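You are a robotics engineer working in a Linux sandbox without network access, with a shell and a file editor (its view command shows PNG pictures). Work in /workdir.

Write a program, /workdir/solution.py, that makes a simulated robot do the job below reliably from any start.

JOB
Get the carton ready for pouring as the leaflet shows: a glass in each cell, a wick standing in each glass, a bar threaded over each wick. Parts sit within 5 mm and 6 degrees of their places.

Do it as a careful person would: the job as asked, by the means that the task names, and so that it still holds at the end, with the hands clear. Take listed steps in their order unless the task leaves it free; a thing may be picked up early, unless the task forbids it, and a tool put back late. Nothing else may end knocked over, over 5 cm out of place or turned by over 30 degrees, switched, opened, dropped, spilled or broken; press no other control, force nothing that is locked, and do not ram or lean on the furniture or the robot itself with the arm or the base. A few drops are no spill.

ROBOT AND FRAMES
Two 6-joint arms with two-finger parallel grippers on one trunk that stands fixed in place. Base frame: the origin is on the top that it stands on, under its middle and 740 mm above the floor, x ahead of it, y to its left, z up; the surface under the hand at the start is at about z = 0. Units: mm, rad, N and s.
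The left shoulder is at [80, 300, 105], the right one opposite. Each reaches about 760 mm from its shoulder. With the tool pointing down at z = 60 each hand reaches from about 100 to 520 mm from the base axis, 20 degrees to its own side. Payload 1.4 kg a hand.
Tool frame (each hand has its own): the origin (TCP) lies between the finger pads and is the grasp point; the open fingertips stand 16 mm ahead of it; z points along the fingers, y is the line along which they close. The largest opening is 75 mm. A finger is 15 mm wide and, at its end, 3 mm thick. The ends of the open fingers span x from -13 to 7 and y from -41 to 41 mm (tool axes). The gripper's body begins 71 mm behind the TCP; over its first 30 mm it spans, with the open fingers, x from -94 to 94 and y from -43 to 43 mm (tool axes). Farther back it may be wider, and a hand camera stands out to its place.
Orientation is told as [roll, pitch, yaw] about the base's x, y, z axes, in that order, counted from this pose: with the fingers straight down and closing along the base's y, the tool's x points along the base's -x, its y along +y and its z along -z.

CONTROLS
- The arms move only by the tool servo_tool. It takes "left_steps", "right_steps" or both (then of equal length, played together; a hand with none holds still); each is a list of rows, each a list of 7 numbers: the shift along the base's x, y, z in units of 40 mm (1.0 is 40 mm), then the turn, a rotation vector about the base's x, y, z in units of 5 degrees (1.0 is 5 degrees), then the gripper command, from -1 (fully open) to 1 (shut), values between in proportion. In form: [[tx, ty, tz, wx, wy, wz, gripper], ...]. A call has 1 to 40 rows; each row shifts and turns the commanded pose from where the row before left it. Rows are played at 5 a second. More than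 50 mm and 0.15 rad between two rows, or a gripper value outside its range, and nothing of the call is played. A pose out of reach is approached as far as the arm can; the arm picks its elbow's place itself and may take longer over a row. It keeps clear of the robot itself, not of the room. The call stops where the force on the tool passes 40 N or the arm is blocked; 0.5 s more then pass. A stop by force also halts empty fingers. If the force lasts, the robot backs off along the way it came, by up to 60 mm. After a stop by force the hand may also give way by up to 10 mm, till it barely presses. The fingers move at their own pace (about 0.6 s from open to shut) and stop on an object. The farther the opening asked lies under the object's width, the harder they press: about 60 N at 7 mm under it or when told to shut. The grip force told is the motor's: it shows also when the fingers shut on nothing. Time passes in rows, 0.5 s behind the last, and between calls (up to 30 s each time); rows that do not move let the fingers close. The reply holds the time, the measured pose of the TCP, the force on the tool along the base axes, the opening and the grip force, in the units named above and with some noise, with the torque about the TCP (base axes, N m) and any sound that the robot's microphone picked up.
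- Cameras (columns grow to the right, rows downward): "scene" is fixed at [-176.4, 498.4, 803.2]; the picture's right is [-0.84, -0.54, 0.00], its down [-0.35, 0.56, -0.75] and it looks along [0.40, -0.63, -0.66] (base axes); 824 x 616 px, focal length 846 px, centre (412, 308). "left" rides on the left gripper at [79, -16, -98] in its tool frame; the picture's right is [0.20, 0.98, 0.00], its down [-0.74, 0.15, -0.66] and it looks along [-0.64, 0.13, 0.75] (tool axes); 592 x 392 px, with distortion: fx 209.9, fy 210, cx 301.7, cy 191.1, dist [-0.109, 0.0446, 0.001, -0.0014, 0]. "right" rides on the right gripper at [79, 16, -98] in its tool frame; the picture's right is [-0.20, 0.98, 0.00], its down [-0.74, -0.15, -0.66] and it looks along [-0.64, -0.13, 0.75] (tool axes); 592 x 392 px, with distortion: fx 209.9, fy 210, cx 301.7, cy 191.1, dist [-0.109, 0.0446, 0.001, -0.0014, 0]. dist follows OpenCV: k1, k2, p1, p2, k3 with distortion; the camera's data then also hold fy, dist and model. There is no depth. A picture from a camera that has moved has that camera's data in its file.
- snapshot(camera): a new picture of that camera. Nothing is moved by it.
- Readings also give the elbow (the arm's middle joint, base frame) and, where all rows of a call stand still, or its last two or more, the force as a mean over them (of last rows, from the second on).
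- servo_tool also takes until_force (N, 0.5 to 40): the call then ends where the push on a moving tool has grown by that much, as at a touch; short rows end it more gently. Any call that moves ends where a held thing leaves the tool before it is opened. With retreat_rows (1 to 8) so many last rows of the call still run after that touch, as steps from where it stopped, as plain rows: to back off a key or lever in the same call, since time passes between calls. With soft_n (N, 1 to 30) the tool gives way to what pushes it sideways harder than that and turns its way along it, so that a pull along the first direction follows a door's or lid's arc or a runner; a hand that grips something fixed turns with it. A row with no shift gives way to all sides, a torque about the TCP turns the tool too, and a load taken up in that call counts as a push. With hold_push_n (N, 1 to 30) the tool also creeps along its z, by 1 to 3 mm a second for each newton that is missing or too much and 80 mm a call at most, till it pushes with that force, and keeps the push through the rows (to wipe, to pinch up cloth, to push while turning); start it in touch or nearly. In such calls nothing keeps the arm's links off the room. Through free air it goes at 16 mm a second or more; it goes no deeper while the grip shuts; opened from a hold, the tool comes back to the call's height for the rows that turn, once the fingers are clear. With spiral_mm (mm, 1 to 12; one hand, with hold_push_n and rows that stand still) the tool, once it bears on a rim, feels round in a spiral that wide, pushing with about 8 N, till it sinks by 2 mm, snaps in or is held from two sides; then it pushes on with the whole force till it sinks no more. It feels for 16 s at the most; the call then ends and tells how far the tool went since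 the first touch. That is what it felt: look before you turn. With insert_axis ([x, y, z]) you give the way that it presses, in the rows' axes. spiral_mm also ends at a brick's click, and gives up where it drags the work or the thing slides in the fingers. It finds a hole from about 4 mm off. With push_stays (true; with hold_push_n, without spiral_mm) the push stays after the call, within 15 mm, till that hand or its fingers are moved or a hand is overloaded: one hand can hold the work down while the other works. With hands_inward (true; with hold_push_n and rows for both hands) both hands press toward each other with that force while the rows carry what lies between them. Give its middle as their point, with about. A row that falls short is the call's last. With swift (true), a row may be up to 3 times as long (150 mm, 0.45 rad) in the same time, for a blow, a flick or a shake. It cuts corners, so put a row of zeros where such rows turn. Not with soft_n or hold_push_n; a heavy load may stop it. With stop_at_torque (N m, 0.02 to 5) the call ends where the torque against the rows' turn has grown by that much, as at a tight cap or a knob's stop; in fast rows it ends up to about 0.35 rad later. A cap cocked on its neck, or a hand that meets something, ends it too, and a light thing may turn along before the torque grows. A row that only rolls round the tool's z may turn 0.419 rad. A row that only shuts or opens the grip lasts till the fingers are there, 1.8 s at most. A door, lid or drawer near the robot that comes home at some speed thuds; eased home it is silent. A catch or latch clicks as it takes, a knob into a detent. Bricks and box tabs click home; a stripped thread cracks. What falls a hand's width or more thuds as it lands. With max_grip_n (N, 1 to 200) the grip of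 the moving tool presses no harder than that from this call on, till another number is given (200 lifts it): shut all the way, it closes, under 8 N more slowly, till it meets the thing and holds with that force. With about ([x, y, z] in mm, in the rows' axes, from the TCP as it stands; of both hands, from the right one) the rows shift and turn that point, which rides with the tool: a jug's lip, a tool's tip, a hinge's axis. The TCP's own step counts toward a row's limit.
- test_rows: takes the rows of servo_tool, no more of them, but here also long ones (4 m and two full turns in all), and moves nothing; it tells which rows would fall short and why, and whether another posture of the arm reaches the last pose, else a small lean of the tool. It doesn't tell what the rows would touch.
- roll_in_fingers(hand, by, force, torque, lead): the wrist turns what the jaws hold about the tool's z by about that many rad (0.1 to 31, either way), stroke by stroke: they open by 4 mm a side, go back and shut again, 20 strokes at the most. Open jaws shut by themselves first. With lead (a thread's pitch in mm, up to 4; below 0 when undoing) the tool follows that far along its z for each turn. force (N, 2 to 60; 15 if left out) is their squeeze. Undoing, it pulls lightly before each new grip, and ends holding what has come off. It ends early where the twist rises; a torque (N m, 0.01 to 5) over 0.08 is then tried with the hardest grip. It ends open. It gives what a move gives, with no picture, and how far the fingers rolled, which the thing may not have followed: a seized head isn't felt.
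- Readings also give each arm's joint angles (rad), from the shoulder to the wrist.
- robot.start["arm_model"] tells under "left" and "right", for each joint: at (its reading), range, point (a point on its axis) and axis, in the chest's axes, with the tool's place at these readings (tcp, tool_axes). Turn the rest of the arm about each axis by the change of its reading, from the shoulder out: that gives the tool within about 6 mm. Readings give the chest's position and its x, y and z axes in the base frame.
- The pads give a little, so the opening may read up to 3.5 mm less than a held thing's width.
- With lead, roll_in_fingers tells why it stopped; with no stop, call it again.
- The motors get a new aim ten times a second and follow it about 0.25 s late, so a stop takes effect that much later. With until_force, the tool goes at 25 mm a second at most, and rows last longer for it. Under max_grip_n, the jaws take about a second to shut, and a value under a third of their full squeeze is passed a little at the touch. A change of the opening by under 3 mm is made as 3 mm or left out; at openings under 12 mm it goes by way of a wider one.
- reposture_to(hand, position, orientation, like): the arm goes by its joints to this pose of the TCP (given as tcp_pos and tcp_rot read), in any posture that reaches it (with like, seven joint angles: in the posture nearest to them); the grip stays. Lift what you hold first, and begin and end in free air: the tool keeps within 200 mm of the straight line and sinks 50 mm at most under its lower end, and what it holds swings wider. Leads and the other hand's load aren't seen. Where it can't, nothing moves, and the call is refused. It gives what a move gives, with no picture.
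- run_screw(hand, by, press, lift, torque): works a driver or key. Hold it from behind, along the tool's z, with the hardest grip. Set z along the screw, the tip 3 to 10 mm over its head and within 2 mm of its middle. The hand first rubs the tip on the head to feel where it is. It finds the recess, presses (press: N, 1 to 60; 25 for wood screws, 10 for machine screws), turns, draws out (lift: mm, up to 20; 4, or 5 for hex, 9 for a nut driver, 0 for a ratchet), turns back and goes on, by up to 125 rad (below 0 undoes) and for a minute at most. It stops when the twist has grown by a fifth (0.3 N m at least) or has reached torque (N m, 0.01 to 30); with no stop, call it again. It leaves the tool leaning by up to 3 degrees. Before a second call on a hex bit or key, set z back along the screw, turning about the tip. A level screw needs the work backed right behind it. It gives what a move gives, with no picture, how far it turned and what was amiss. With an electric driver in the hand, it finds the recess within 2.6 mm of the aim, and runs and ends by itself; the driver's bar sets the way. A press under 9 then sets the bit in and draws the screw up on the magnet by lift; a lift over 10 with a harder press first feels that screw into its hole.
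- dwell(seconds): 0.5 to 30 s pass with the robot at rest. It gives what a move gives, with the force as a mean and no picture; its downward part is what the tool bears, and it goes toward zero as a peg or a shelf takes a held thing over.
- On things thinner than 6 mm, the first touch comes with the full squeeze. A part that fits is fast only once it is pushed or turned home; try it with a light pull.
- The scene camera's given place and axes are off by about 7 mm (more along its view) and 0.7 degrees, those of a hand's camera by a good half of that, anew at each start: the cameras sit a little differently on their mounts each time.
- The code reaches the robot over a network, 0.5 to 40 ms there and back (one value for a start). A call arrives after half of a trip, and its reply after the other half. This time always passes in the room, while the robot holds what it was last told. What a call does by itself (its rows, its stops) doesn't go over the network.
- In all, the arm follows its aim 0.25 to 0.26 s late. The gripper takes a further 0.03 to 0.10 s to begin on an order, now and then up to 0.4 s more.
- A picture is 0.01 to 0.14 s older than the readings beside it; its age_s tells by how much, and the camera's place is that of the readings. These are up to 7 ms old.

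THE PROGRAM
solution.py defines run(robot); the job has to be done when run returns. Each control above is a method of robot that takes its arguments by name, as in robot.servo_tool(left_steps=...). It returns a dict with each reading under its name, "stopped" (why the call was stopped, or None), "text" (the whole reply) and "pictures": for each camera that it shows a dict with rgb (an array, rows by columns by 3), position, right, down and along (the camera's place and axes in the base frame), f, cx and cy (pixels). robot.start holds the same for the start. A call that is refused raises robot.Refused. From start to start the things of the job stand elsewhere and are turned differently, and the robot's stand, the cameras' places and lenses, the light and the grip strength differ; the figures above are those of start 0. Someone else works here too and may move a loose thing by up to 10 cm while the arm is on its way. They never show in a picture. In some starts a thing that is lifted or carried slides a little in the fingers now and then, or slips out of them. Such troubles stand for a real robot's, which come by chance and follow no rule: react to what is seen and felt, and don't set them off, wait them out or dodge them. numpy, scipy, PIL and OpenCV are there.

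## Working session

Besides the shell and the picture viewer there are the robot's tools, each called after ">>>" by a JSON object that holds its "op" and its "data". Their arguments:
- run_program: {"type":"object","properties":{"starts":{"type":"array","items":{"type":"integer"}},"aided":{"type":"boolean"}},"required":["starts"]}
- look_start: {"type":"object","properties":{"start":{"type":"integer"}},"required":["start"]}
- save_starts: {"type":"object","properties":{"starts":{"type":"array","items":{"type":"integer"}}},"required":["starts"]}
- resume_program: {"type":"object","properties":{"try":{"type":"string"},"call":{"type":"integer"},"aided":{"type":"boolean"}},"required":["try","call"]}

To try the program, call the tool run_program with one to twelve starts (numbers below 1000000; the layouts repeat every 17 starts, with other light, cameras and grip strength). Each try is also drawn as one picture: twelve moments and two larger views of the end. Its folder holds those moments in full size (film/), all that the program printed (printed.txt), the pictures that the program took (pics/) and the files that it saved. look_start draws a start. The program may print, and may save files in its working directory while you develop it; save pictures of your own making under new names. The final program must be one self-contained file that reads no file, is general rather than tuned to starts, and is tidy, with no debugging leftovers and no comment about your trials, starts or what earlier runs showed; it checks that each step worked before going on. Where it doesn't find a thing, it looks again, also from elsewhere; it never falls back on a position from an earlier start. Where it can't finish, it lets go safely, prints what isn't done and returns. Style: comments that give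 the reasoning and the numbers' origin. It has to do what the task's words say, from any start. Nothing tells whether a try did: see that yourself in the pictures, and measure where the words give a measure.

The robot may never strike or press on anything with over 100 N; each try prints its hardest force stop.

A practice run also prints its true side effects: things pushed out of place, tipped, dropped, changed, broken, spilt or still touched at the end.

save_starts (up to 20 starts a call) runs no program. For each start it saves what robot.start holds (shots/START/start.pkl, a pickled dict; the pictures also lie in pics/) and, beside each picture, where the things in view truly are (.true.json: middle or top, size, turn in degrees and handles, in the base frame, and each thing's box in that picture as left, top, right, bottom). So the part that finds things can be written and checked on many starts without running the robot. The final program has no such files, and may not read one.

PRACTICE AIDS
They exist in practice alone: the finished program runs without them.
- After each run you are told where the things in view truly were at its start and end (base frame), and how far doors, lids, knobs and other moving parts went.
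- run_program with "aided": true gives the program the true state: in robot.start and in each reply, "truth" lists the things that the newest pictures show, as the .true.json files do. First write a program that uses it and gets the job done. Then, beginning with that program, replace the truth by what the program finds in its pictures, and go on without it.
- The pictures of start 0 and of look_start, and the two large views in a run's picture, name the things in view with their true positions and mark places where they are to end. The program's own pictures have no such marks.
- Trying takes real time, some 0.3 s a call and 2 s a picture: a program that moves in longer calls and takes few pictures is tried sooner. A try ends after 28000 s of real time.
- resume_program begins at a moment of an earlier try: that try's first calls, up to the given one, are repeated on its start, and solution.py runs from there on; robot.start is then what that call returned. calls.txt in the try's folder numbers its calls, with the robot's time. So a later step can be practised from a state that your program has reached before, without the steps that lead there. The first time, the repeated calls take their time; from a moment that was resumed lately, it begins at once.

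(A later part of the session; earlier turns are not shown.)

```bash
cd /workdir; cat src/60_room.py src/30_board.py
```

```text
# ------------------------------------------------------------------------------------------------
# The room: what stands where, and how to move and look about in it
# ------------------------------------------------------------------------------------------------

TRAVEL_MARGIN = 15.0        # the tool strays up to 8 mm from a path at travelling pace
REACH_MARGIN = 0.04         # rad that each joint keeps from its ends, for the friction's lead
WORK_AREA = (-260, -450), (300, 560)


class Room:
    def __init__(self, robot):
        self.robot = robot
        self.scene, base = find_board(robot.start["pictures"]["scene"])
        self.arms = [Arm(robot, side, base) for side in ("left", "right")]
        self.parts = []
        # Until the hands have looked: wherever the leaflet may stand, and a layer higher than the wicks.
        self.leaflet = Solid(frame_of(turn(np.radians(27) * Y), (235, 0, 60)), (63, 290, 230))
        self.unseen = [Solid.between((-600, -900, 0), (600, 900, 125))]

    def blinds(self, but=None):
        """What hides things from the cameras."""
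        return [CARTON] + [solid for part in self.parts if part is not but for solid in part.solids]

    def obstacles(self, arm, but=(), alone=False):
        other, = (each for each in self.arms if each is not arm)
        trunk = [Solid(arm.linkage.base @ frame_of(place=half * Z), (half, radius, radius), True)
                 for half, radius in ((50, 54), (350, 32))]
        parts = [solid for part in self.parts if part not in (*but, arm.held) for solid in part.solids]
        return ([TABLE, BOARD, CARTON, self.leaflet, arm.column] + trunk + STOPS + RAILS + parts + self.unseen
                + ([other.column] if alone else other.solids))

    @staticmethod
    def clearance(arm, joints, gap, solids, load=None):
        """How far the arm stays from the solids at these readings; load: points in the tool's frame."""
        centres, radii = arm.body(joints, gap)
        if load is not None:
            centres = np.concatenate([centres, carried(arm.linkage.true_chain(joints)[0], load)], -2)
            radii = np.concatenate([radii, np.zeros(load.shape[-2])])
        return np.min([(solid.distance(centres) - radii).min(-1) for solid in solids], 0)

    def travel(self, arm, goal):
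        """Takes the arm to these readings by the cheapest of some hundred ways that is clear.

        A way rises by the shoulder, crosses by a point in between, and comes down again.  With a
        load it is kept low and beside other things, in case the load should fall.
        """
        solids, ends = self.obstacles(arm), np.array([arm.joints, goal])
        load = carried(arm.hold, arm.held.HULL) if arm.held else None
        tools, points, axes = arm.linkage.true_chain(ends)
        rise = arm.linkage.effects(points, axes, tools[:, :3, 3])[:, 2, 1]
        chance, count = np.random.default_rng(0), 400
        lifts = np.maximum(chance.uniform(60, 300, (count, 1)) - tools[:, 2, 3], 0) * (chance.random((count, 2)) < 0.8)
        upper = ends + (lifts / rise)[..., None] * np.eye(6)[1]
        stray = chance.normal(size=(count, 6)) * [0.2, 0.25, 0.3, 0.2, 0, 0] * chance.random((count, 1)) ** 2 * 2
        share = chance.uniform(0.2, 0.8, (count, 1))
        between = share * upper[:, 0] + (1 - share) * upper[:, 1] + stray
        knots = np.stack([0 * between + ends[0], upper[:, 0], between, upper[:, 1], 0 * between + ends[1]], 1)
        knots[0] = np.linspace(*ends, 5)
        knots[:, 1:-1] = np.clip(knots[:, 1:-1], *(arm.linkage.limits + [[REACH_MARGIN], [-REACH_MARGIN]]))

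        def points_of(ways, each):
            shares = np.arange(1, each + 1)[:, None] / each
            dense = ways[..., :-1, None, :] + shares * np.diff(ways, axis=-2)[..., None, :]
            dense = np.concatenate([ways[..., :1, :], dense.reshape(ways.shape[:-2] + (-1, 6))], -2)
            frames = arm.linkage.true_chain(dense)[0]
            steps = np.maximum(length(np.diff(frames[..., :3, 3], axis=-2)), 100 * length(np.diff(dense, axis=-2)))
            return dense, frames, steps

        _, frames, steps = points_of(knots, 4)
        price = np.ones(steps.shape)
        if arm.held:
            middles = (frames[:, 1:] @ arm.hold)[..., :3, 3]
            below = np.min([solid.distance(middles * [1, 1, 0] + 28 * Z) for solid in self.blinds(arm.held)], 0)
            price += middles[..., 2] / 100 + 3 * np.exp(-np.maximum(below, 0) / 25)
        at_ends = self.clearance(arm, ends, arm.gap, solids, load)
        ways = knots[np.argsort((price * steps).sum(1))]
        for (margin, slope, pace), way in itertools.product(((TRAVEL_MARGIN, 0.2, 28), (7, 0.03, 10)), ways):
            for each in (4, 24):
                dense, _, steps = points_of(way, each)
                gone = np.concatenate([[0], np.cumsum(steps)])
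                # The ends may be tighter than the margin; the way has to get clear of them soon.
                needed = np.minimum(at_ends[0] + slope * gone, at_ends[1] + slope * (gone[-1] - gone)) - 1.5
                if (self.clearance(arm, dense, arm.gap, solids, load) < np.minimum(needed, margin)).any():
                    break
            else:
                return arm.follow(way[1:], 0.7 * pace if arm.held else pace)
        raise Trouble(f"there is no clear way for the {arm.side} arm")

    def park(self, arm):
        """Draws the hand back and up, to its own side."""
        outward = 1 if arm.side == "left" else -1
        tool = (arm.linkage.base @ spun(0.35 * outward, arm.linkage.points[0] * [1, 1, 0])
                @ frame_of(turn(-0.6 * Y) @ TOOL_DOWN, (250, 0, 210)))
        joints = arm.linkage.solve(tool)[0]
        if np.abs(joints - arm.joints).max() > 0.1:
            self.travel(arm, joints)

    def make_room_for(self, arm):
        for other in self.arms:
            if other is not arm:
                self.park(other)

    def look(self, arm):
        view = arm.snapshot()
        if arm.held:
            arm.held.frame = arm.tool @ arm.hold
        view.located = arm.locate(view, self.blinds())
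        return view

    def overview(self, arm):
        """A new view from the scene camera, with the arms masked but for this one's load."""
        view = View(self.robot.snapshot(camera="scene")["pictures"]["scene"], self.scene.frame)
        arm.cover_hand(view, arm.tool, arm.gap)
        for each in self.arms:
            for solid in each.solids[:-1 if each is arm else None]:
                view.cover(solid.corners, 0)
        view.balance(self.scene.grey)
        locate_camera(view, spread_of(2, 0.002), self.blinds())
        return view

    def viewpoints(self, arm, points, count):
        """Readings from which the hand's camera sees these points best, and how well (0 to 1) it does."""
        options = grid(np.radians(np.arange(-80, 81, 10)), [190, 260, 330, 400], [165], np.radians(np.arange(-100, 101, 40)))
        tools = (arm.linkage.base @ spun(options[:, 0], arm.linkage.points[0] * [1, 1, 0])
                 @ frame_of(turn(-0.3 * Y), options[:, [1, 0, 2]] * [1, 0, 1]) @ spun(options[:, 3]) @ frame_of(TOOL_DOWN))
        # Beyond the table's part that the job takes up, anything may stand.
        tools = tools[(np.abs(tools[:, 1, 3] - 60) < 480)]
        joints, room = arm.linkage.solve(tools)
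        joints, tools = joints[room > REACH_MARGIN], tools[room > REACH_MARGIN]
        clear = self.clearance(arm, joints, WIDEST, self.obstacles(arm)) > TRAVEL_MARGIN
        joints, cameras = joints[clear], tools[clear] @ arm.linkage.mount
        local = carried(inverse(cameras), points)
        worth = arm.lens.shows(arm.lens.pixels(local), 15) * np.minimum(240 / length(local), 1) ** 2
        for solid in self.blinds() + [self.leaflet]:
            if solid.distance(points).min() > 0:
                worth *= [1 - 0.8 * solid.hides(camera[:3, 3], points) for camera in cameras]
        # A view counts only if enough of the board's edges are in it to locate it.
        edges = carried(inverse(cameras), BOLD_EDGES.points)
        worth *= np.minimum((arm.lens.shows(arm.lens.pixels(edges)) & (length(edges) < 450)).sum(1) / 120, 1)[:, None]
        wanted, chosen = np.ones(len(points)), []
        while len(chosen) < count and worth.any():
            best = np.argmax(worth @ wanted)
            chosen.append(joints[best])
            wanted *= 1 - 0.75 * worth[best]
            # Views from near one place tell the same.
            worth *= np.minimum(length(cameras[:, :3, 3] - cameras[best, :3, 3]) / 110, 1)[:, None]
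        return chosen, 1 - wanted.mean()

    def tour(self, arm, stops):
        """Looks from each of these readings, going to the nearest one next."""
        self.make_room_for(arm)
        arm.open_to(WIDEST)
        views = []
        while stops:
            self.travel(arm, stops.pop(np.argmin([length((stop - arm.joints) * [2, 1, 1, 1, 1, 0.6]) for stop in stops])))
            views.append(self.look(arm))
        return views

    def survey(self):
        """Each hand looks over its side of the table; that also calibrates the arms."""
        spots = grid(np.arange(-220, 261, 30), np.arange(-400, 501, 30), [30])
        spots = spots[self.leaflet.distance(spots) > 0]
        views = []
        for arm in self.arms:
            near = spots[(length(spots - arm.shoulder) < 500) & (length(spots - arm.shoulder) > 130)]
            own = self.tour(arm, self.viewpoints(arm, near, 8)[0])
            arm.find_fingers(own)
            for view in own + own:
                view.located = arm.locate(view, [])
            views += [view for view in own if view.located]
        return views

    def look_over(self, points, count):
        """Views of these points, by the hand that can see them best."""
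        arm, (stops, _) = max(((arm, self.viewpoints(arm, points, count)) for arm in self.arms if not arm.held),
                              key=lambda option: option[1][1])
        return self.tour(arm, stops)

    def take_stock(self, middle, radius):
        """Looks round a place, measures the parts in sight anew, and seeks those that are missing."""
        spots = middle * [1, 1, 0] + grid(*[np.linspace(-1, 1, 7) * each for each in radius], [45])
        views = self.look_over(spots[self.leaflet.distance(spots) > 0], 4)
        for part in list(self.parts):
            blinds = self.blinds(part)
            if sum(part.shown(view, blinds) > 0.3 and length(view.eye - part.place) < 320 for view in views) >= 2:
                part.spread = part.spread + part.resting(0.5, 0.02)
                if not part.fit(views, part.spread + part.resting(2, 0.1) + spread_of(0.3, 0.01), blinds):
                    print("The", part, "at", part.place.round(), "is gone.")
                    self.parts.remove(part)
        self.seek(views, middle[:2] - 190, middle[:2] + 190)
        if len(self.parts) < 12:
            self.seek(views + self.survey(), *WORK_AREA)

    def seek(self, views, low, high):
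        self.unseen = []
        for kind in KINDS:
            missing = 4 - sum(isinstance(part, kind) for part in self.parts)
            if missing:
                found = kind.search(views, low, high, [CARTON, self.leaflet], self.parts, missing)
                print("Found", [(str(part), part.place.round(1).tolist(), round(float(tilt_of(part.frame)), 2), round(float(part.merit), 2)) for part in found])
                self.parts += found
# ------------------------------------------------------------------------------------------------
# The work board and what is fixed on it.  Sizes were measured in the hand cameras' pictures;
# outlines are those of the flat top faces, which bevels make up to 0.8 mm smaller.
# ------------------------------------------------------------------------------------------------

BOARD_TOP = 13.0
MAT = np.array([155.1, 375.5])              # half sizes of the grey face; a 5 mm wooden rim follows
CELLS = [-93.0, -31.0, 31.0, 93.0]          # y of the 51 mm cells' middles
CELL_FLOOR = 16.0
CARTON_TOP = 46.0
RAIL_TOP = 25.0

TABLE = Solid.between((-900, -1200, -50), (900, 1200, 0))
BOARD = Solid.between((-160, -380, -50), (160, 380, BOARD_TOP))
CARTON = Solid.between((-29.2, -122.1, 0), (29.2, 122.1, CARTON_TOP - 0.5))
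STOPS = [Solid.between((-40, -87, 0), (40, 87, 20)), Solid.between((-22, -135, 0), (22, 135, 26.5))]
RAILS = [Solid.between((-114, y - 3.2, 0), (114, y + 3.2, RAIL_TOP - 0.8)) for y in (-325.2, -265.2)]

BOLD_EDGES = Edges.join([Edges.loop(rectangle(-MAT[0], MAT[0], -MAT[1], MAT[1], BOARD_TOP), -1, 6),
                         Edges.loop(rectangle(-29.22, 29.22, -122.15, 122.15, CARTON_TOP), 1, 4)])
ALL_EDGES = Edges.join(
    [BOLD_EDGES]
    + [Edges.loop(rectangle(-25.8, 25.8, max(y - 26.35, -118.8), min(y + 26.35, 118.8), 45.8), -1, 5)
       for y in CELLS]
    + [Edges.loop(rectangle(-114.2, 114.2, y - 3.2, y + 3.2, 24.5), 1, 5) for y in (-325.2, -265.2)]
    + [Edges.line((40.1 * s, -85, 20.4), (40.1 * s, 85, 20.4), -s * X, 5) for s in (-1, 1)]
    + [Edges.line((-22, 135 * s, 26.85), (22, 135 * s, 26.85), -s * Y, 4) for s in (-1, 1)])


def wood_pattern():
    """Points just inside and outside the board's and the carton's outline: 1 on wood, -1 on grey."""
    loops = [(rectangle(-149, 149, -369, 369, BOARD_TOP), 14, -1), (rectangle(-163, 163, -383, 383, 8), 14, 1),
             (rectangle(-22, 22, -116, 116, 44), 6, 1), (rectangle(-52, 52, -146, 146, 20), 8, -1),
             (rectangle(-100, 100, -325, -265, RAIL_TOP), 12, 1), (rectangle(-100, 100, 265, 325, RAIL_TOP), 12, -1)]
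    points = [Edges.loop(corners, 1, spacing).points for corners, spacing, _ in loops]
    return np.concatenate(points), np.concatenate([np.full(len(p), loop[2]) for p, loop in zip(points, loops)])


PATTERN, PATTERN_SIGN = wood_pattern()


def board_grey(view):
    """The colour of the board's grey face in this view, or None if too little of it shows."""
    pixels = view.project(grid(np.linspace(-140, 140, 30), np.linspace(-360, 360, 70), [BOARD_TOP]))
    colours = view.sample(cv2.blur(view.rgb, (5, 5)), pixels[view.shows(pixels)]).astype(float)
    neutral = np.abs(colours[:, :2] - colours[:, 2:]).max(1, initial=0) < 0.1 * colours.sum(1)
    colours = colours[neutral & (colours.sum(1) > 90) & (colours.sum(1) < 400)]
    return np.median(colours, 0) if len(colours) > 40 else None


def pattern_score(view, frames, blur):
    """How well the pattern of wood and grey fits if the camera had each of these frames."""
    # Wood reads 0.3 to 0.45 in its channel, the grey face 0.
    wood = cv2.GaussianBlur(np.clip(view.channels["wood"] / 0.28, 0, 1) - 0.5, (0, 0), blur)
    pixels = view.pixels(carried(inverse(frames), PATTERN))
    return (view.sample(wood, pixels) * view.shows(pixels)) @ PATTERN_SIGN


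def locate_camera(view, spread, solids):
    """Fits the view's camera frame to the board's edges; `spread` tells how far off it may be."""
    expected = view.frame

    def observe(frame, reach):
        view.frame = frame
        # The closely spaced edges would be mistaken for each other in a wide search.
        return [view.measure(BOLD_EDGES if reach > 3 else ALL_EDGES, reach, [CARTON] + solids)]

    start, reaches = None, (4, 3, 2, 2)
    doubt = view.focal[0] * np.sqrt(np.trace(spread[:3, :3]) / view.eye[2] ** 2 + np.trace(spread[3:, 3:]))
    if doubt > 4:
        start = stepped(expected, climb(lambda steps: pattern_score(view, stepped(expected, steps), 2) / 2, spread))
        reaches = (8, 5) + reaches
    fit = Fit(observe, expected, spread, reaches, start, camera=True)
    fit.good = fit.count >= 40 and fit.share > 0.55
    view.frame = fit.frame if fit.good else expected
    return fit


def find_board(picture):
    """The scene camera's view, located on the board, and the robot's base in the board's frame."""
    given = axes_frame([picture[name] for name in ("right", "down", "along")], picture["position"])
    view = View(picture, given)
    view.balance((70, 70, 70))
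    # The board lies somewhere before the robot, with the rack on its right-hand side.
    places = grid(np.arange(200, 520, 14), np.arange(-400, 260, 14), np.radians(np.arange(-40, 41, 4)))
    boards = spun(places[:, 2], places * [1, 1, 0])
    scores = np.concatenate([pattern_score(view, inverse(part) @ given, 3) for part in np.array_split(boards, 20)])
    view.frame = inverse(boards[np.argmax(scores)]) @ given
    grey = board_grey(view)
    if grey is None:
        raise Trouble("the scene camera does not show the work board")
    view.balance(grey)
    # The board's doubt (12 mm, 2 degrees) swings the camera round it; its own is 7 mm, 0.7 degrees.
    spread = spread_of((12, 12, 1), (0.002, 0.002, 0.035), lever=view.eye) + spread_of(10, 0.012)
    locate_camera(view, spread, [])
    board = given @ inverse(view.frame)
    # The board lies flat, so its middle is slid along the line of sight on to the table.
    sight = board[:3, 3] - given[:3, 3]
    return view, inverse(spun(heading_of(board), board[:3, 3] - sight * board[2, 3] / sight[2]))
```

```bash
cd /workdir; cat src/70_job.py
```

```text
# ------------------------------------------------------------------------------------------------
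# The job
# ------------------------------------------------------------------------------------------------

# Angles (degrees) between the fingers and the axis of a part that lies on its side.  Beyond the
# righting ones the hand would meet the board, either in taking the part or in standing it up.
RIGHTING_SLANTS = [-50, -42, -35, 40, 50, 60]
EASY_SLANTS = [-42, 50]
ALL_SLANTS = [sign * slant for sign in (-1, 1) for slant in range(60, 131, 10)]


ALWAYS = True


class Job(Room):
    def __init__(self, robot):
        super().__init__(robot)
        self.busy = None        # the arm at work and its part, till that is seen where it was put

    # Planning

    def rate(self, arm, tools, lifts, pivots, gap, solids):
        """The cost of working at each of these tool frames: infinite if the arm cannot, or not safely."""
        costs = np.full(len(tools), np.inf)
        low, room = arm.linkage.solve(tools)
        able = np.flatnonzero(room > REACH_MARGIN)
        if len(able):
            high, room_above = arm.linkage.solve(arm.raised(tools, lifts, pivots)[able], low[able])
            room = np.minimum(room[able], room_above)
            ground_room = self.clearance(arm, low[able], gap, solids[:2])
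            clear = np.min([self.clearance(arm, joints, gap, solids[2:])
                            for joints in (low[able], (low[able] + high) / 2, high)], 0)
            costs[able] = np.where((room > REACH_MARGIN) & (clear > 1.5) & (ground_room > 0.3),
                                   4 * np.exp(-room / 0.12) + 12 * np.exp(-clear / 4) + np.abs(low[able, 4] - np.pi / 2), np.inf)
        return costs

    @staticmethod
    def hover_height(part, tools):
        """How far above these frames the fingertips are 15 mm clear of the part's top."""
        return part.top + 15 + FINGER_Z[-1] - tools[..., 2, 3]

    def in_the_way(self, arm, part, in_cell, alone=False):
        """The obstacles at work on a part.  Under a bar the fingertips dip into the glass, with 5 mm to spare."""
        spared = [other for other in self.parts if in_cell and isinstance(part, Bar) and isinstance(other, Glass)]
        return self.obstacles(arm, [part] + [other for other in spared if other.cell is not None], alone)

    def cell_goals(self, part, cell):
        """The frames for a part in a cell: amid the cell's middle and what is already there."""
        below = [other for other in self.parts if other.cell == cell and KINDS.index(type(other)) < KINDS.index(type(part))]
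        place = np.mean([part.home(cell)] + [other.place for other in below], 0)
        for wick in (other for other in below if isinstance(other, Wick)):
            # A bar's hole clears the wick by 2.8 mm; half of that is kept.
            aside = (place - wick.place) * [1, 1, 0]
            place = wick.place + unit(aside) * min(length(aside), 1.4)
        return frame_of(part.TWINS, [*place[:2], part.home(cell)[2]])

    def spare_goals(self, part, rest):
        """Frames on free spots of the board in this way of resting, and their prices.

        Those are cheapest from which the arm that is nearest the carton works well.
        """
        (pose, *_), height = rest
        shoulder = min((arm.shoulder for arm in self.arms), key=length)
        spots = grid(np.arange(-105, 106, 35), np.arange(-330, 331, 30), [BOARD_TOP + height])
        free = np.min([solid.distance(spots) for solid in self.blinds(part) + RAILS + [self.leaflet]], 0)
        prices = 6 * np.exp(-free / 30) + np.abs(length(spots - shoulder) - 330) / 60 + length(spots - part.place) / 100
        prices[free < 20 + length(part.HULL @ pose[:2].T).max()] = np.inf
        best = np.argsort(prices)[:min(30, np.isfinite(prices).sum())]
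        # A part on its side keeps the side up by which it is taken.
        turns = headings(24) @ pose @ turn((np.pi - part.spins()[0]) * Z)
        return frame_of(turns, spots[best, None]).reshape(-1, 4, 4), np.repeat(prices[best], len(turns))

    def destinations(self, part):
        """Where the part may go, best first: frames, their prices, and the lift to come down from."""
        if part.fault < 2.5 and part.corrections and not self.unwanted(part) and not part.doubtful:
            goals = self.cell_goals(part, part.cell)
            yield goals[[np.argmin(length(step_between(part.frame, goals)[:, 3:]))]], np.zeros(1), 0
        below = KINDS[:KINDS.index(type(part))]
        free = [cell for cell in CELLS
                if [type(other) for other in self.stack(cell) if other is not part] == list(below)]
        if free and self.next_kind(part) is type(part) and not part.doubtful:
            goals = np.concatenate([self.cell_goals(part, cell) for cell in free])
            yield goals, np.zeros(len(goals)), part.LIFT
        yield *self.spare_goals(part, part.RESTS[0]), 25
        if not part.upright and len(part.RESTS) > 1:
            # No grip that stands it up can be had here, so it is laid where one can.
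            goals, prices = self.spare_goals(part, part.RESTS[1])
            grips, costs = part.grips(EASY_SLANTS)
            tools = (goals[:, None] @ grips[costs < 4]).reshape(-1, 4, 4)
            costs = [self.rate(arm, tools, 45, tools[:, :3, 3], part.OPENING, self.obstacles(arm, [part], True))
                     for arm in self.arms]
            yield goals, prices + np.min(costs, 0).reshape(len(goals), -1).min(1), 25

    def plan(self, part, goals, prices, lift):
        """The cheapest way to bring the part to one of the goals: cost, arm and grip."""
        goals, prices, best = goals[np.isfinite(prices)], prices[np.isfinite(prices)], (np.inf, None, None)
        if not len(goals):
            return best
        placed = type(part)(goals[0])
        grips, grip_costs = part.grips(RIGHTING_SLANTS if placed.upright else ALL_SLANTS)
        tools = part.frame @ grips
        for arm in self.arms:
            solids = self.in_the_way(arm, part, part.cell is not None, alone=True)
            costs = grip_costs + self.rate(arm, tools, self.hover_height(part, tools), tools[:, :3, 3], part.opening, solids)
            order = np.argsort(costs)[:np.isfinite(costs).sum()]
            solids = self.in_the_way(arm, part, placed.cell is not None, alone=True)
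            # Some thousand pairs of grip and goal are rated at a time, till the rest cannot do better.
            for some in np.array_split(order, len(order) * len(goals) // 3000 + 1):
                if len(some) and costs[some[0]] + prices.min() + 2 < best[0]:
                    ends = (goals[:, None] @ grips[some]).reshape(-1, 4, 4)
                    pivots = np.repeat(carried(goals, part.FOOT[None])[:, 0], len(some), 0)
                    totals = (self.rate(arm, ends, lift, pivots, part.RELEASE, solids).reshape(len(goals), -1)
                              + costs[some] + prices[:, None]).min(0)
                    best = min(best, (totals.min(), arm, grips[some[np.argmin(totals)]]), key=lambda plan: plan[0])
        return best

    # Handling

    def see_held(self, arm):
        """Looks, and measures the held part in the fingers.

        The views are all alike, so each is weighed against the same earlier knowledge: how the
        part lay when it was gripped, or when it was last seen to have slid.
        """
        views, part = [self.look(arm)], arm.held
        tool, blinds = views[0].tool, self.blinds(part)
        if not part.GAPS[0] < arm.gap < part.GAPS[1]:
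            raise Trouble(f"the {part} has left the fingers")
        both = np.kron(np.eye(2), tool[:3, :3])
        part.frame, part.spread = tool @ arm.anchor[0], both @ arm.anchor[1] @ both.T
        # The hand's camera looks along the plane in which things slide, so it cannot tell how far.
        if part.refit(views, blinds, part.spread).merit < GOOD_MERIT or ALWAYS:
            views.append(self.overview(arm))
        slide = spread_of((4, 0.7, 4), part.SWING, tool[:3, :3], part.place - tool[:3, 3])
        seen = part.track(views, slide, blinds, 0.15) or part.track(views, 5 * slide, blinds, 0.15)
        arm.hold = inverse(tool) @ part.frame
        if seen and part.moved:
            arm.anchor = arm.hold, both.T @ part.spread @ both
        part.spread = spread_of(0.6, 0.01) + part.spread
        if not seen and not part.doubtful:
            part.doubtful = True
            raise Trouble(f"the {part} is not seen in the fingers")

    def see_resting(self, arm, part, slack):
        if not part.track([self.look(arm)], slack, self.blinds(part)):
            raise Trouble(f"the {part} is not where it should be")

    def pick(self, arm, part, grip, lift):
        self.busy = arm, part
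        self.make_room_for(arm)
        arm.open_to(part.opening)
        tool = part.frame @ grip
        hover = self.hover_height(part, tool)
        self.travel(arm, arm.linkage.solve(arm.raised(tool, hover, tool[:3, 3]))[0])
        # The fingertips stop 4 mm over the part till they are true, and then go down beside it.
        for above, limits in ((hover - 11, (1.5, 2.5, 0.05)), (0, (1.5, 1, 0.04))):
            self.see_resting(arm, part, part.resting(3, 0.1))
            tool = part.frame @ grip
            arm.settle(arm.raised(tool, above, tool[:3, 3]), limits)
        self.see_resting(arm, part, part.resting(3, 0.1))
        # Closing, the fingers bring the part to their middle.
        hold = inverse(arm.tool) @ part.frame
        hold[1, 3] = 0
        arm.open_to(0, max_grip_n=part.FORCE)
        if not part.GAPS[0] < arm.gap < part.GAPS[1]:
            raise Trouble(f"the fingers missed the {part}")
        arm.held, arm.hold, arm.anchor = part, hold, (hold, spread_of((0.6, 0.8, 0.5), (0.03, 0.015, 0.04)))
        if part.cell is None:
            arm.glide(arm.raised(arm.tool, 25, carried(arm.tool @ hold, part.FOOT[None])[0]))
        elif lift:
            self.lift_out(arm)
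        self.see_held(arm)

    def lift_out(self, arm):
        """Lifts the held part straight out of its cell, or off its wick, in short watched steps."""
        part = arm.held
        start, foot = part.frame, carried(part.frame, part.FOOT[None])[0]
        rest = part.SEAT + part.LIFT - foot[2]
        for height in np.linspace(0, rest, max(int(rest / 15) + 2, 0))[1:]:
            self.steer(arm, arm.raised(start, height, foot), (1.5, 3, 0.05), 1)

    def steer(self, arm, target, limits, tries=3):
        """Brings the held part to a frame, till a picture shows its foot within the limits; tells if one did."""
        for attempt in range(tries + 1):
            self.see_held(arm)
            tool, foot = target @ inverse(arm.hold), carried(arm.hold, arm.held.FOOT[None])[0]
            close = arm.miss(tool, limits, foot)[1] < 1.3
            if close or attempt == tries:
                return close
            arm.settle(tool, limits, foot)

    def put(self, arm):
        part = arm.held
        for goals, prices, lift in self.destinations(part):
            tools, feet = goals @ inverse(arm.hold), carried(goals, part.FOOT[None])[:, 0]
            in_cell = type(part)(goals[0]).cell is not None
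            costs = self.rate(arm, tools, lift, feet, part.RELEASE, self.in_the_way(arm, part, in_cell)) + prices
            if np.isfinite(costs.min()):
                break
        else:
            raise Trouble(f"the {part} cannot be put down as it is held")
        best = np.argmin(costs)
        goal, foot = goals[best], feet[best]
        print(part, "to", goal[:3, 3].round(1), "cost", costs[best].round(1))
        if lift:
            if length(part.place[:2] - np.clip(part.place[:2], -CARTON.size[:2], CARTON.size[:2])) == 0:
                self.lift_out(arm)
            self.travel(arm, arm.linkage.solve(arm.raised(tools[best], lift, foot))[0])
            self.see_held(arm)
            tool = (goal @ inverse(arm.hold))[None]
            if part.moved and np.isinf(self.rate(arm, tool, lift, foot[None], part.RELEASE, self.in_the_way(arm, part, in_cell))):
                raise Trouble(f"the {part} has slid too far to go there")
            if in_cell and isinstance(part, Bar):
                self.thread(arm, goal, foot)
            else:
                self.steer(arm, arm.raised(goal, lift - 8, foot), (2, 3, 0.05), 2)
        self.land(arm, goal, foot)
        arm.open_to(part.RELEASE)
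        arm.held = None
        part.frame = stepped(goal, step_between(goal, part.frame) * [1, 1, 0, 0, 0, 1])
        part.spread, part.doubtful = part.resting(1, 0.03), False
        self.withdraw(arm)
        self.see_resting(arm, part, part.resting(2, 0.1) + spread_of(1, 0.05))
        self.busy = None

    def thread(self, arm, goal, foot):
        """Sets the hole of the held bar 5 mm over the wick's tip, and lowers it till the tip is through."""
        wick = self.stack(Bar(goal).cell)[1]
        tip = carried(wick.frame, -wick.FOOT[None])[0]
        over = shifted(arm.raised(goal, tip[2] + 5 - foot[2], foot), (tip - foot) * [1, 1, 0])
        if not self.steer(arm, over, (0.5, 2, 0.04), 6) and not self.steer(arm, over, (1, 2.5, 0.06), 3):
            raise Trouble("the bar's hole does not come to rest over the wick")
        arm.lower(tip[2] - 10, carried(arm.hold, Bar.FOOT[None])[0])
        self.steer(arm, arm.raised(goal, tip[2] - 10 - foot[2], foot), (1.5, 4, 0.06), 1)
        arm.lower(foot[2] + 12, carried(arm.hold, Bar.FOOT[None])[0])

    def land(self, arm, goal, foot):
        """Sets the held part true 2.5 mm over its goal, where nothing drags on it, and then down."""
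        part = arm.held
        # Going down, the shoulder's arc draws the foot in a little.
        way = foot - arm.shoulder
        over = shifted(arm.raised(goal, 2.5, foot), -2.5 * way[2] * way * [1, 1, 0] / (way[:2] @ way[:2]))
        for _ in range(3):
            self.steer(arm, over, (0.8, 1.2, 0.025))
            arm.lower(foot[2] - 0.3, carried(arm.hold, part.FOOT[None])[0])
            if self.steer(arm, goal, (1.2, 1.2, 0.035), 0):
                return

    def withdraw(self, arm, least=0):
        """Lifts the fingers 15 mm clear of whatever is between or beside them, and of the given height."""
        tool = arm.tool
        tops = [part.top for part in self.parts if length((part.place - tool[:3, 3])[:2]) < 45]
        height = max([least] + tops) + 15 + FINGER_Z[-1] - tool[2, 3]
        if height > 3:
            arm.glide(arm.raised(tool, height, tool[:3, 3]))

    # The order of work

    def stack(self, cell):
        """The parts in a cell, from the bottom up."""
        return sorted((part for part in self.parts if part.cell == cell), key=lambda part: (KINDS.index(type(part)), part.place[2]))

    def unwanted(self, part):
        """Whether a part in a cell has to come out: it is not the next in its stack, or lies on one that must."""
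        stack = self.stack(part.cell)
        below = stack[:stack.index(part)]
        return ([type(other) for other in below] != list(KINDS[:KINDS.index(type(part))])
                or any(other.fault > 0.9 for other in below))

    def next_kind(self, held=None):
        """The first kind that is not yet in every cell."""
        return next((kind for kind in KINDS if not all(
            any(isinstance(part, kind) and part is not held and part.fault < 0.9 and not self.unwanted(part) for part in self.stack(cell))
            for cell in CELLS)), None)

    def next_parts(self):
        """The parts of which one is to be moved next, nearest first."""
        for cell in CELLS:
            for part in self.stack(cell)[-1:]:
                if self.unwanted(part) or part.fault > (0.55 if part.corrections < 2 else 0.9):
                    part.corrections += 1
                    return [part]
        shoulder = min((arm.shoulder for arm in self.arms), key=length)
        loose = [part for part in self.parts if type(part) is self.next_kind() and part.cell is None]
        return sorted(loose, key=lambda part: length(part.place - shoulder))

    def take_next(self, parts):
        for part in parts:
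            for goals, prices, lift in self.destinations(part):
                cost, arm, grip = self.plan(part, goals, prices, lift)
                if np.isfinite(cost):
                    print(part, part.place.round(1), arm.side, round(cost, 1), "fault", round(part.fault, 2))
                    return self.pick(arm, part, grip, lift and part.LIFT)
        raise Trouble(f"no arm can take the {parts[0]}")

    def recover(self):
        """Finds out how things stand after a step has failed."""
        arm, part = self.busy
        if arm.held:
            arm.play_rows([arm.joints + arm.lead.mean(0)] * 3)
            if part.GAPS[0] < arm.gap < part.GAPS[1]:
                return self.see_held(arm)
            arm.held = None
            part.frame = arm.tool @ arm.hold
        self.busy = None
        self.parts.remove(part)
        # Till the part is found again, it may stand anywhere near.
        self.unseen = [Solid(frame_of(place=part.place * [1, 1, 0]), (110, 130, 130), True)]
        arm.open_to(max(part.RELEASE, arm.gap))
        self.withdraw(arm, 115)
        self.take_stock(part.place, (90, 90))

    def do(self):
        self.begin()
        checked, troubles, shaken = Glass, 0, False
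        while troubles < 20:
            try:
                if shaken and self.busy:
                    self.recover()
                elif self.busy:
                    self.put(self.busy[0])
                elif self.next_kind() is not checked:
                    self.take_stock(np.zeros(3), (15, 93))
                    print("Stock:", [(str(p), p.place.round(1).tolist()) for p in self.parts if p.cell is not None])
                    checked = self.next_kind()
                elif parts := self.next_parts():
                    self.take_next(parts)
                elif checked is None:
                    break
                else:
                    troubles += 5
                    self.seek(self.survey(), *WORK_AREA)
                shaken = False
            except Trouble as trouble:
                print("Trouble:", trouble)
                troubles, shaken = troubles + (1 if self.busy else 5), True
        for arm in self.arms:
            self.park(arm)

    def begin(self):
        views = self.survey()
        self.leaflet = find_leaflet(views)
        self.seek(views, *WORK_AREA)


def run(robot):
    try:
        Job(robot).do()
    except Trouble as trouble:
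        print("Not done:", trouble)
```

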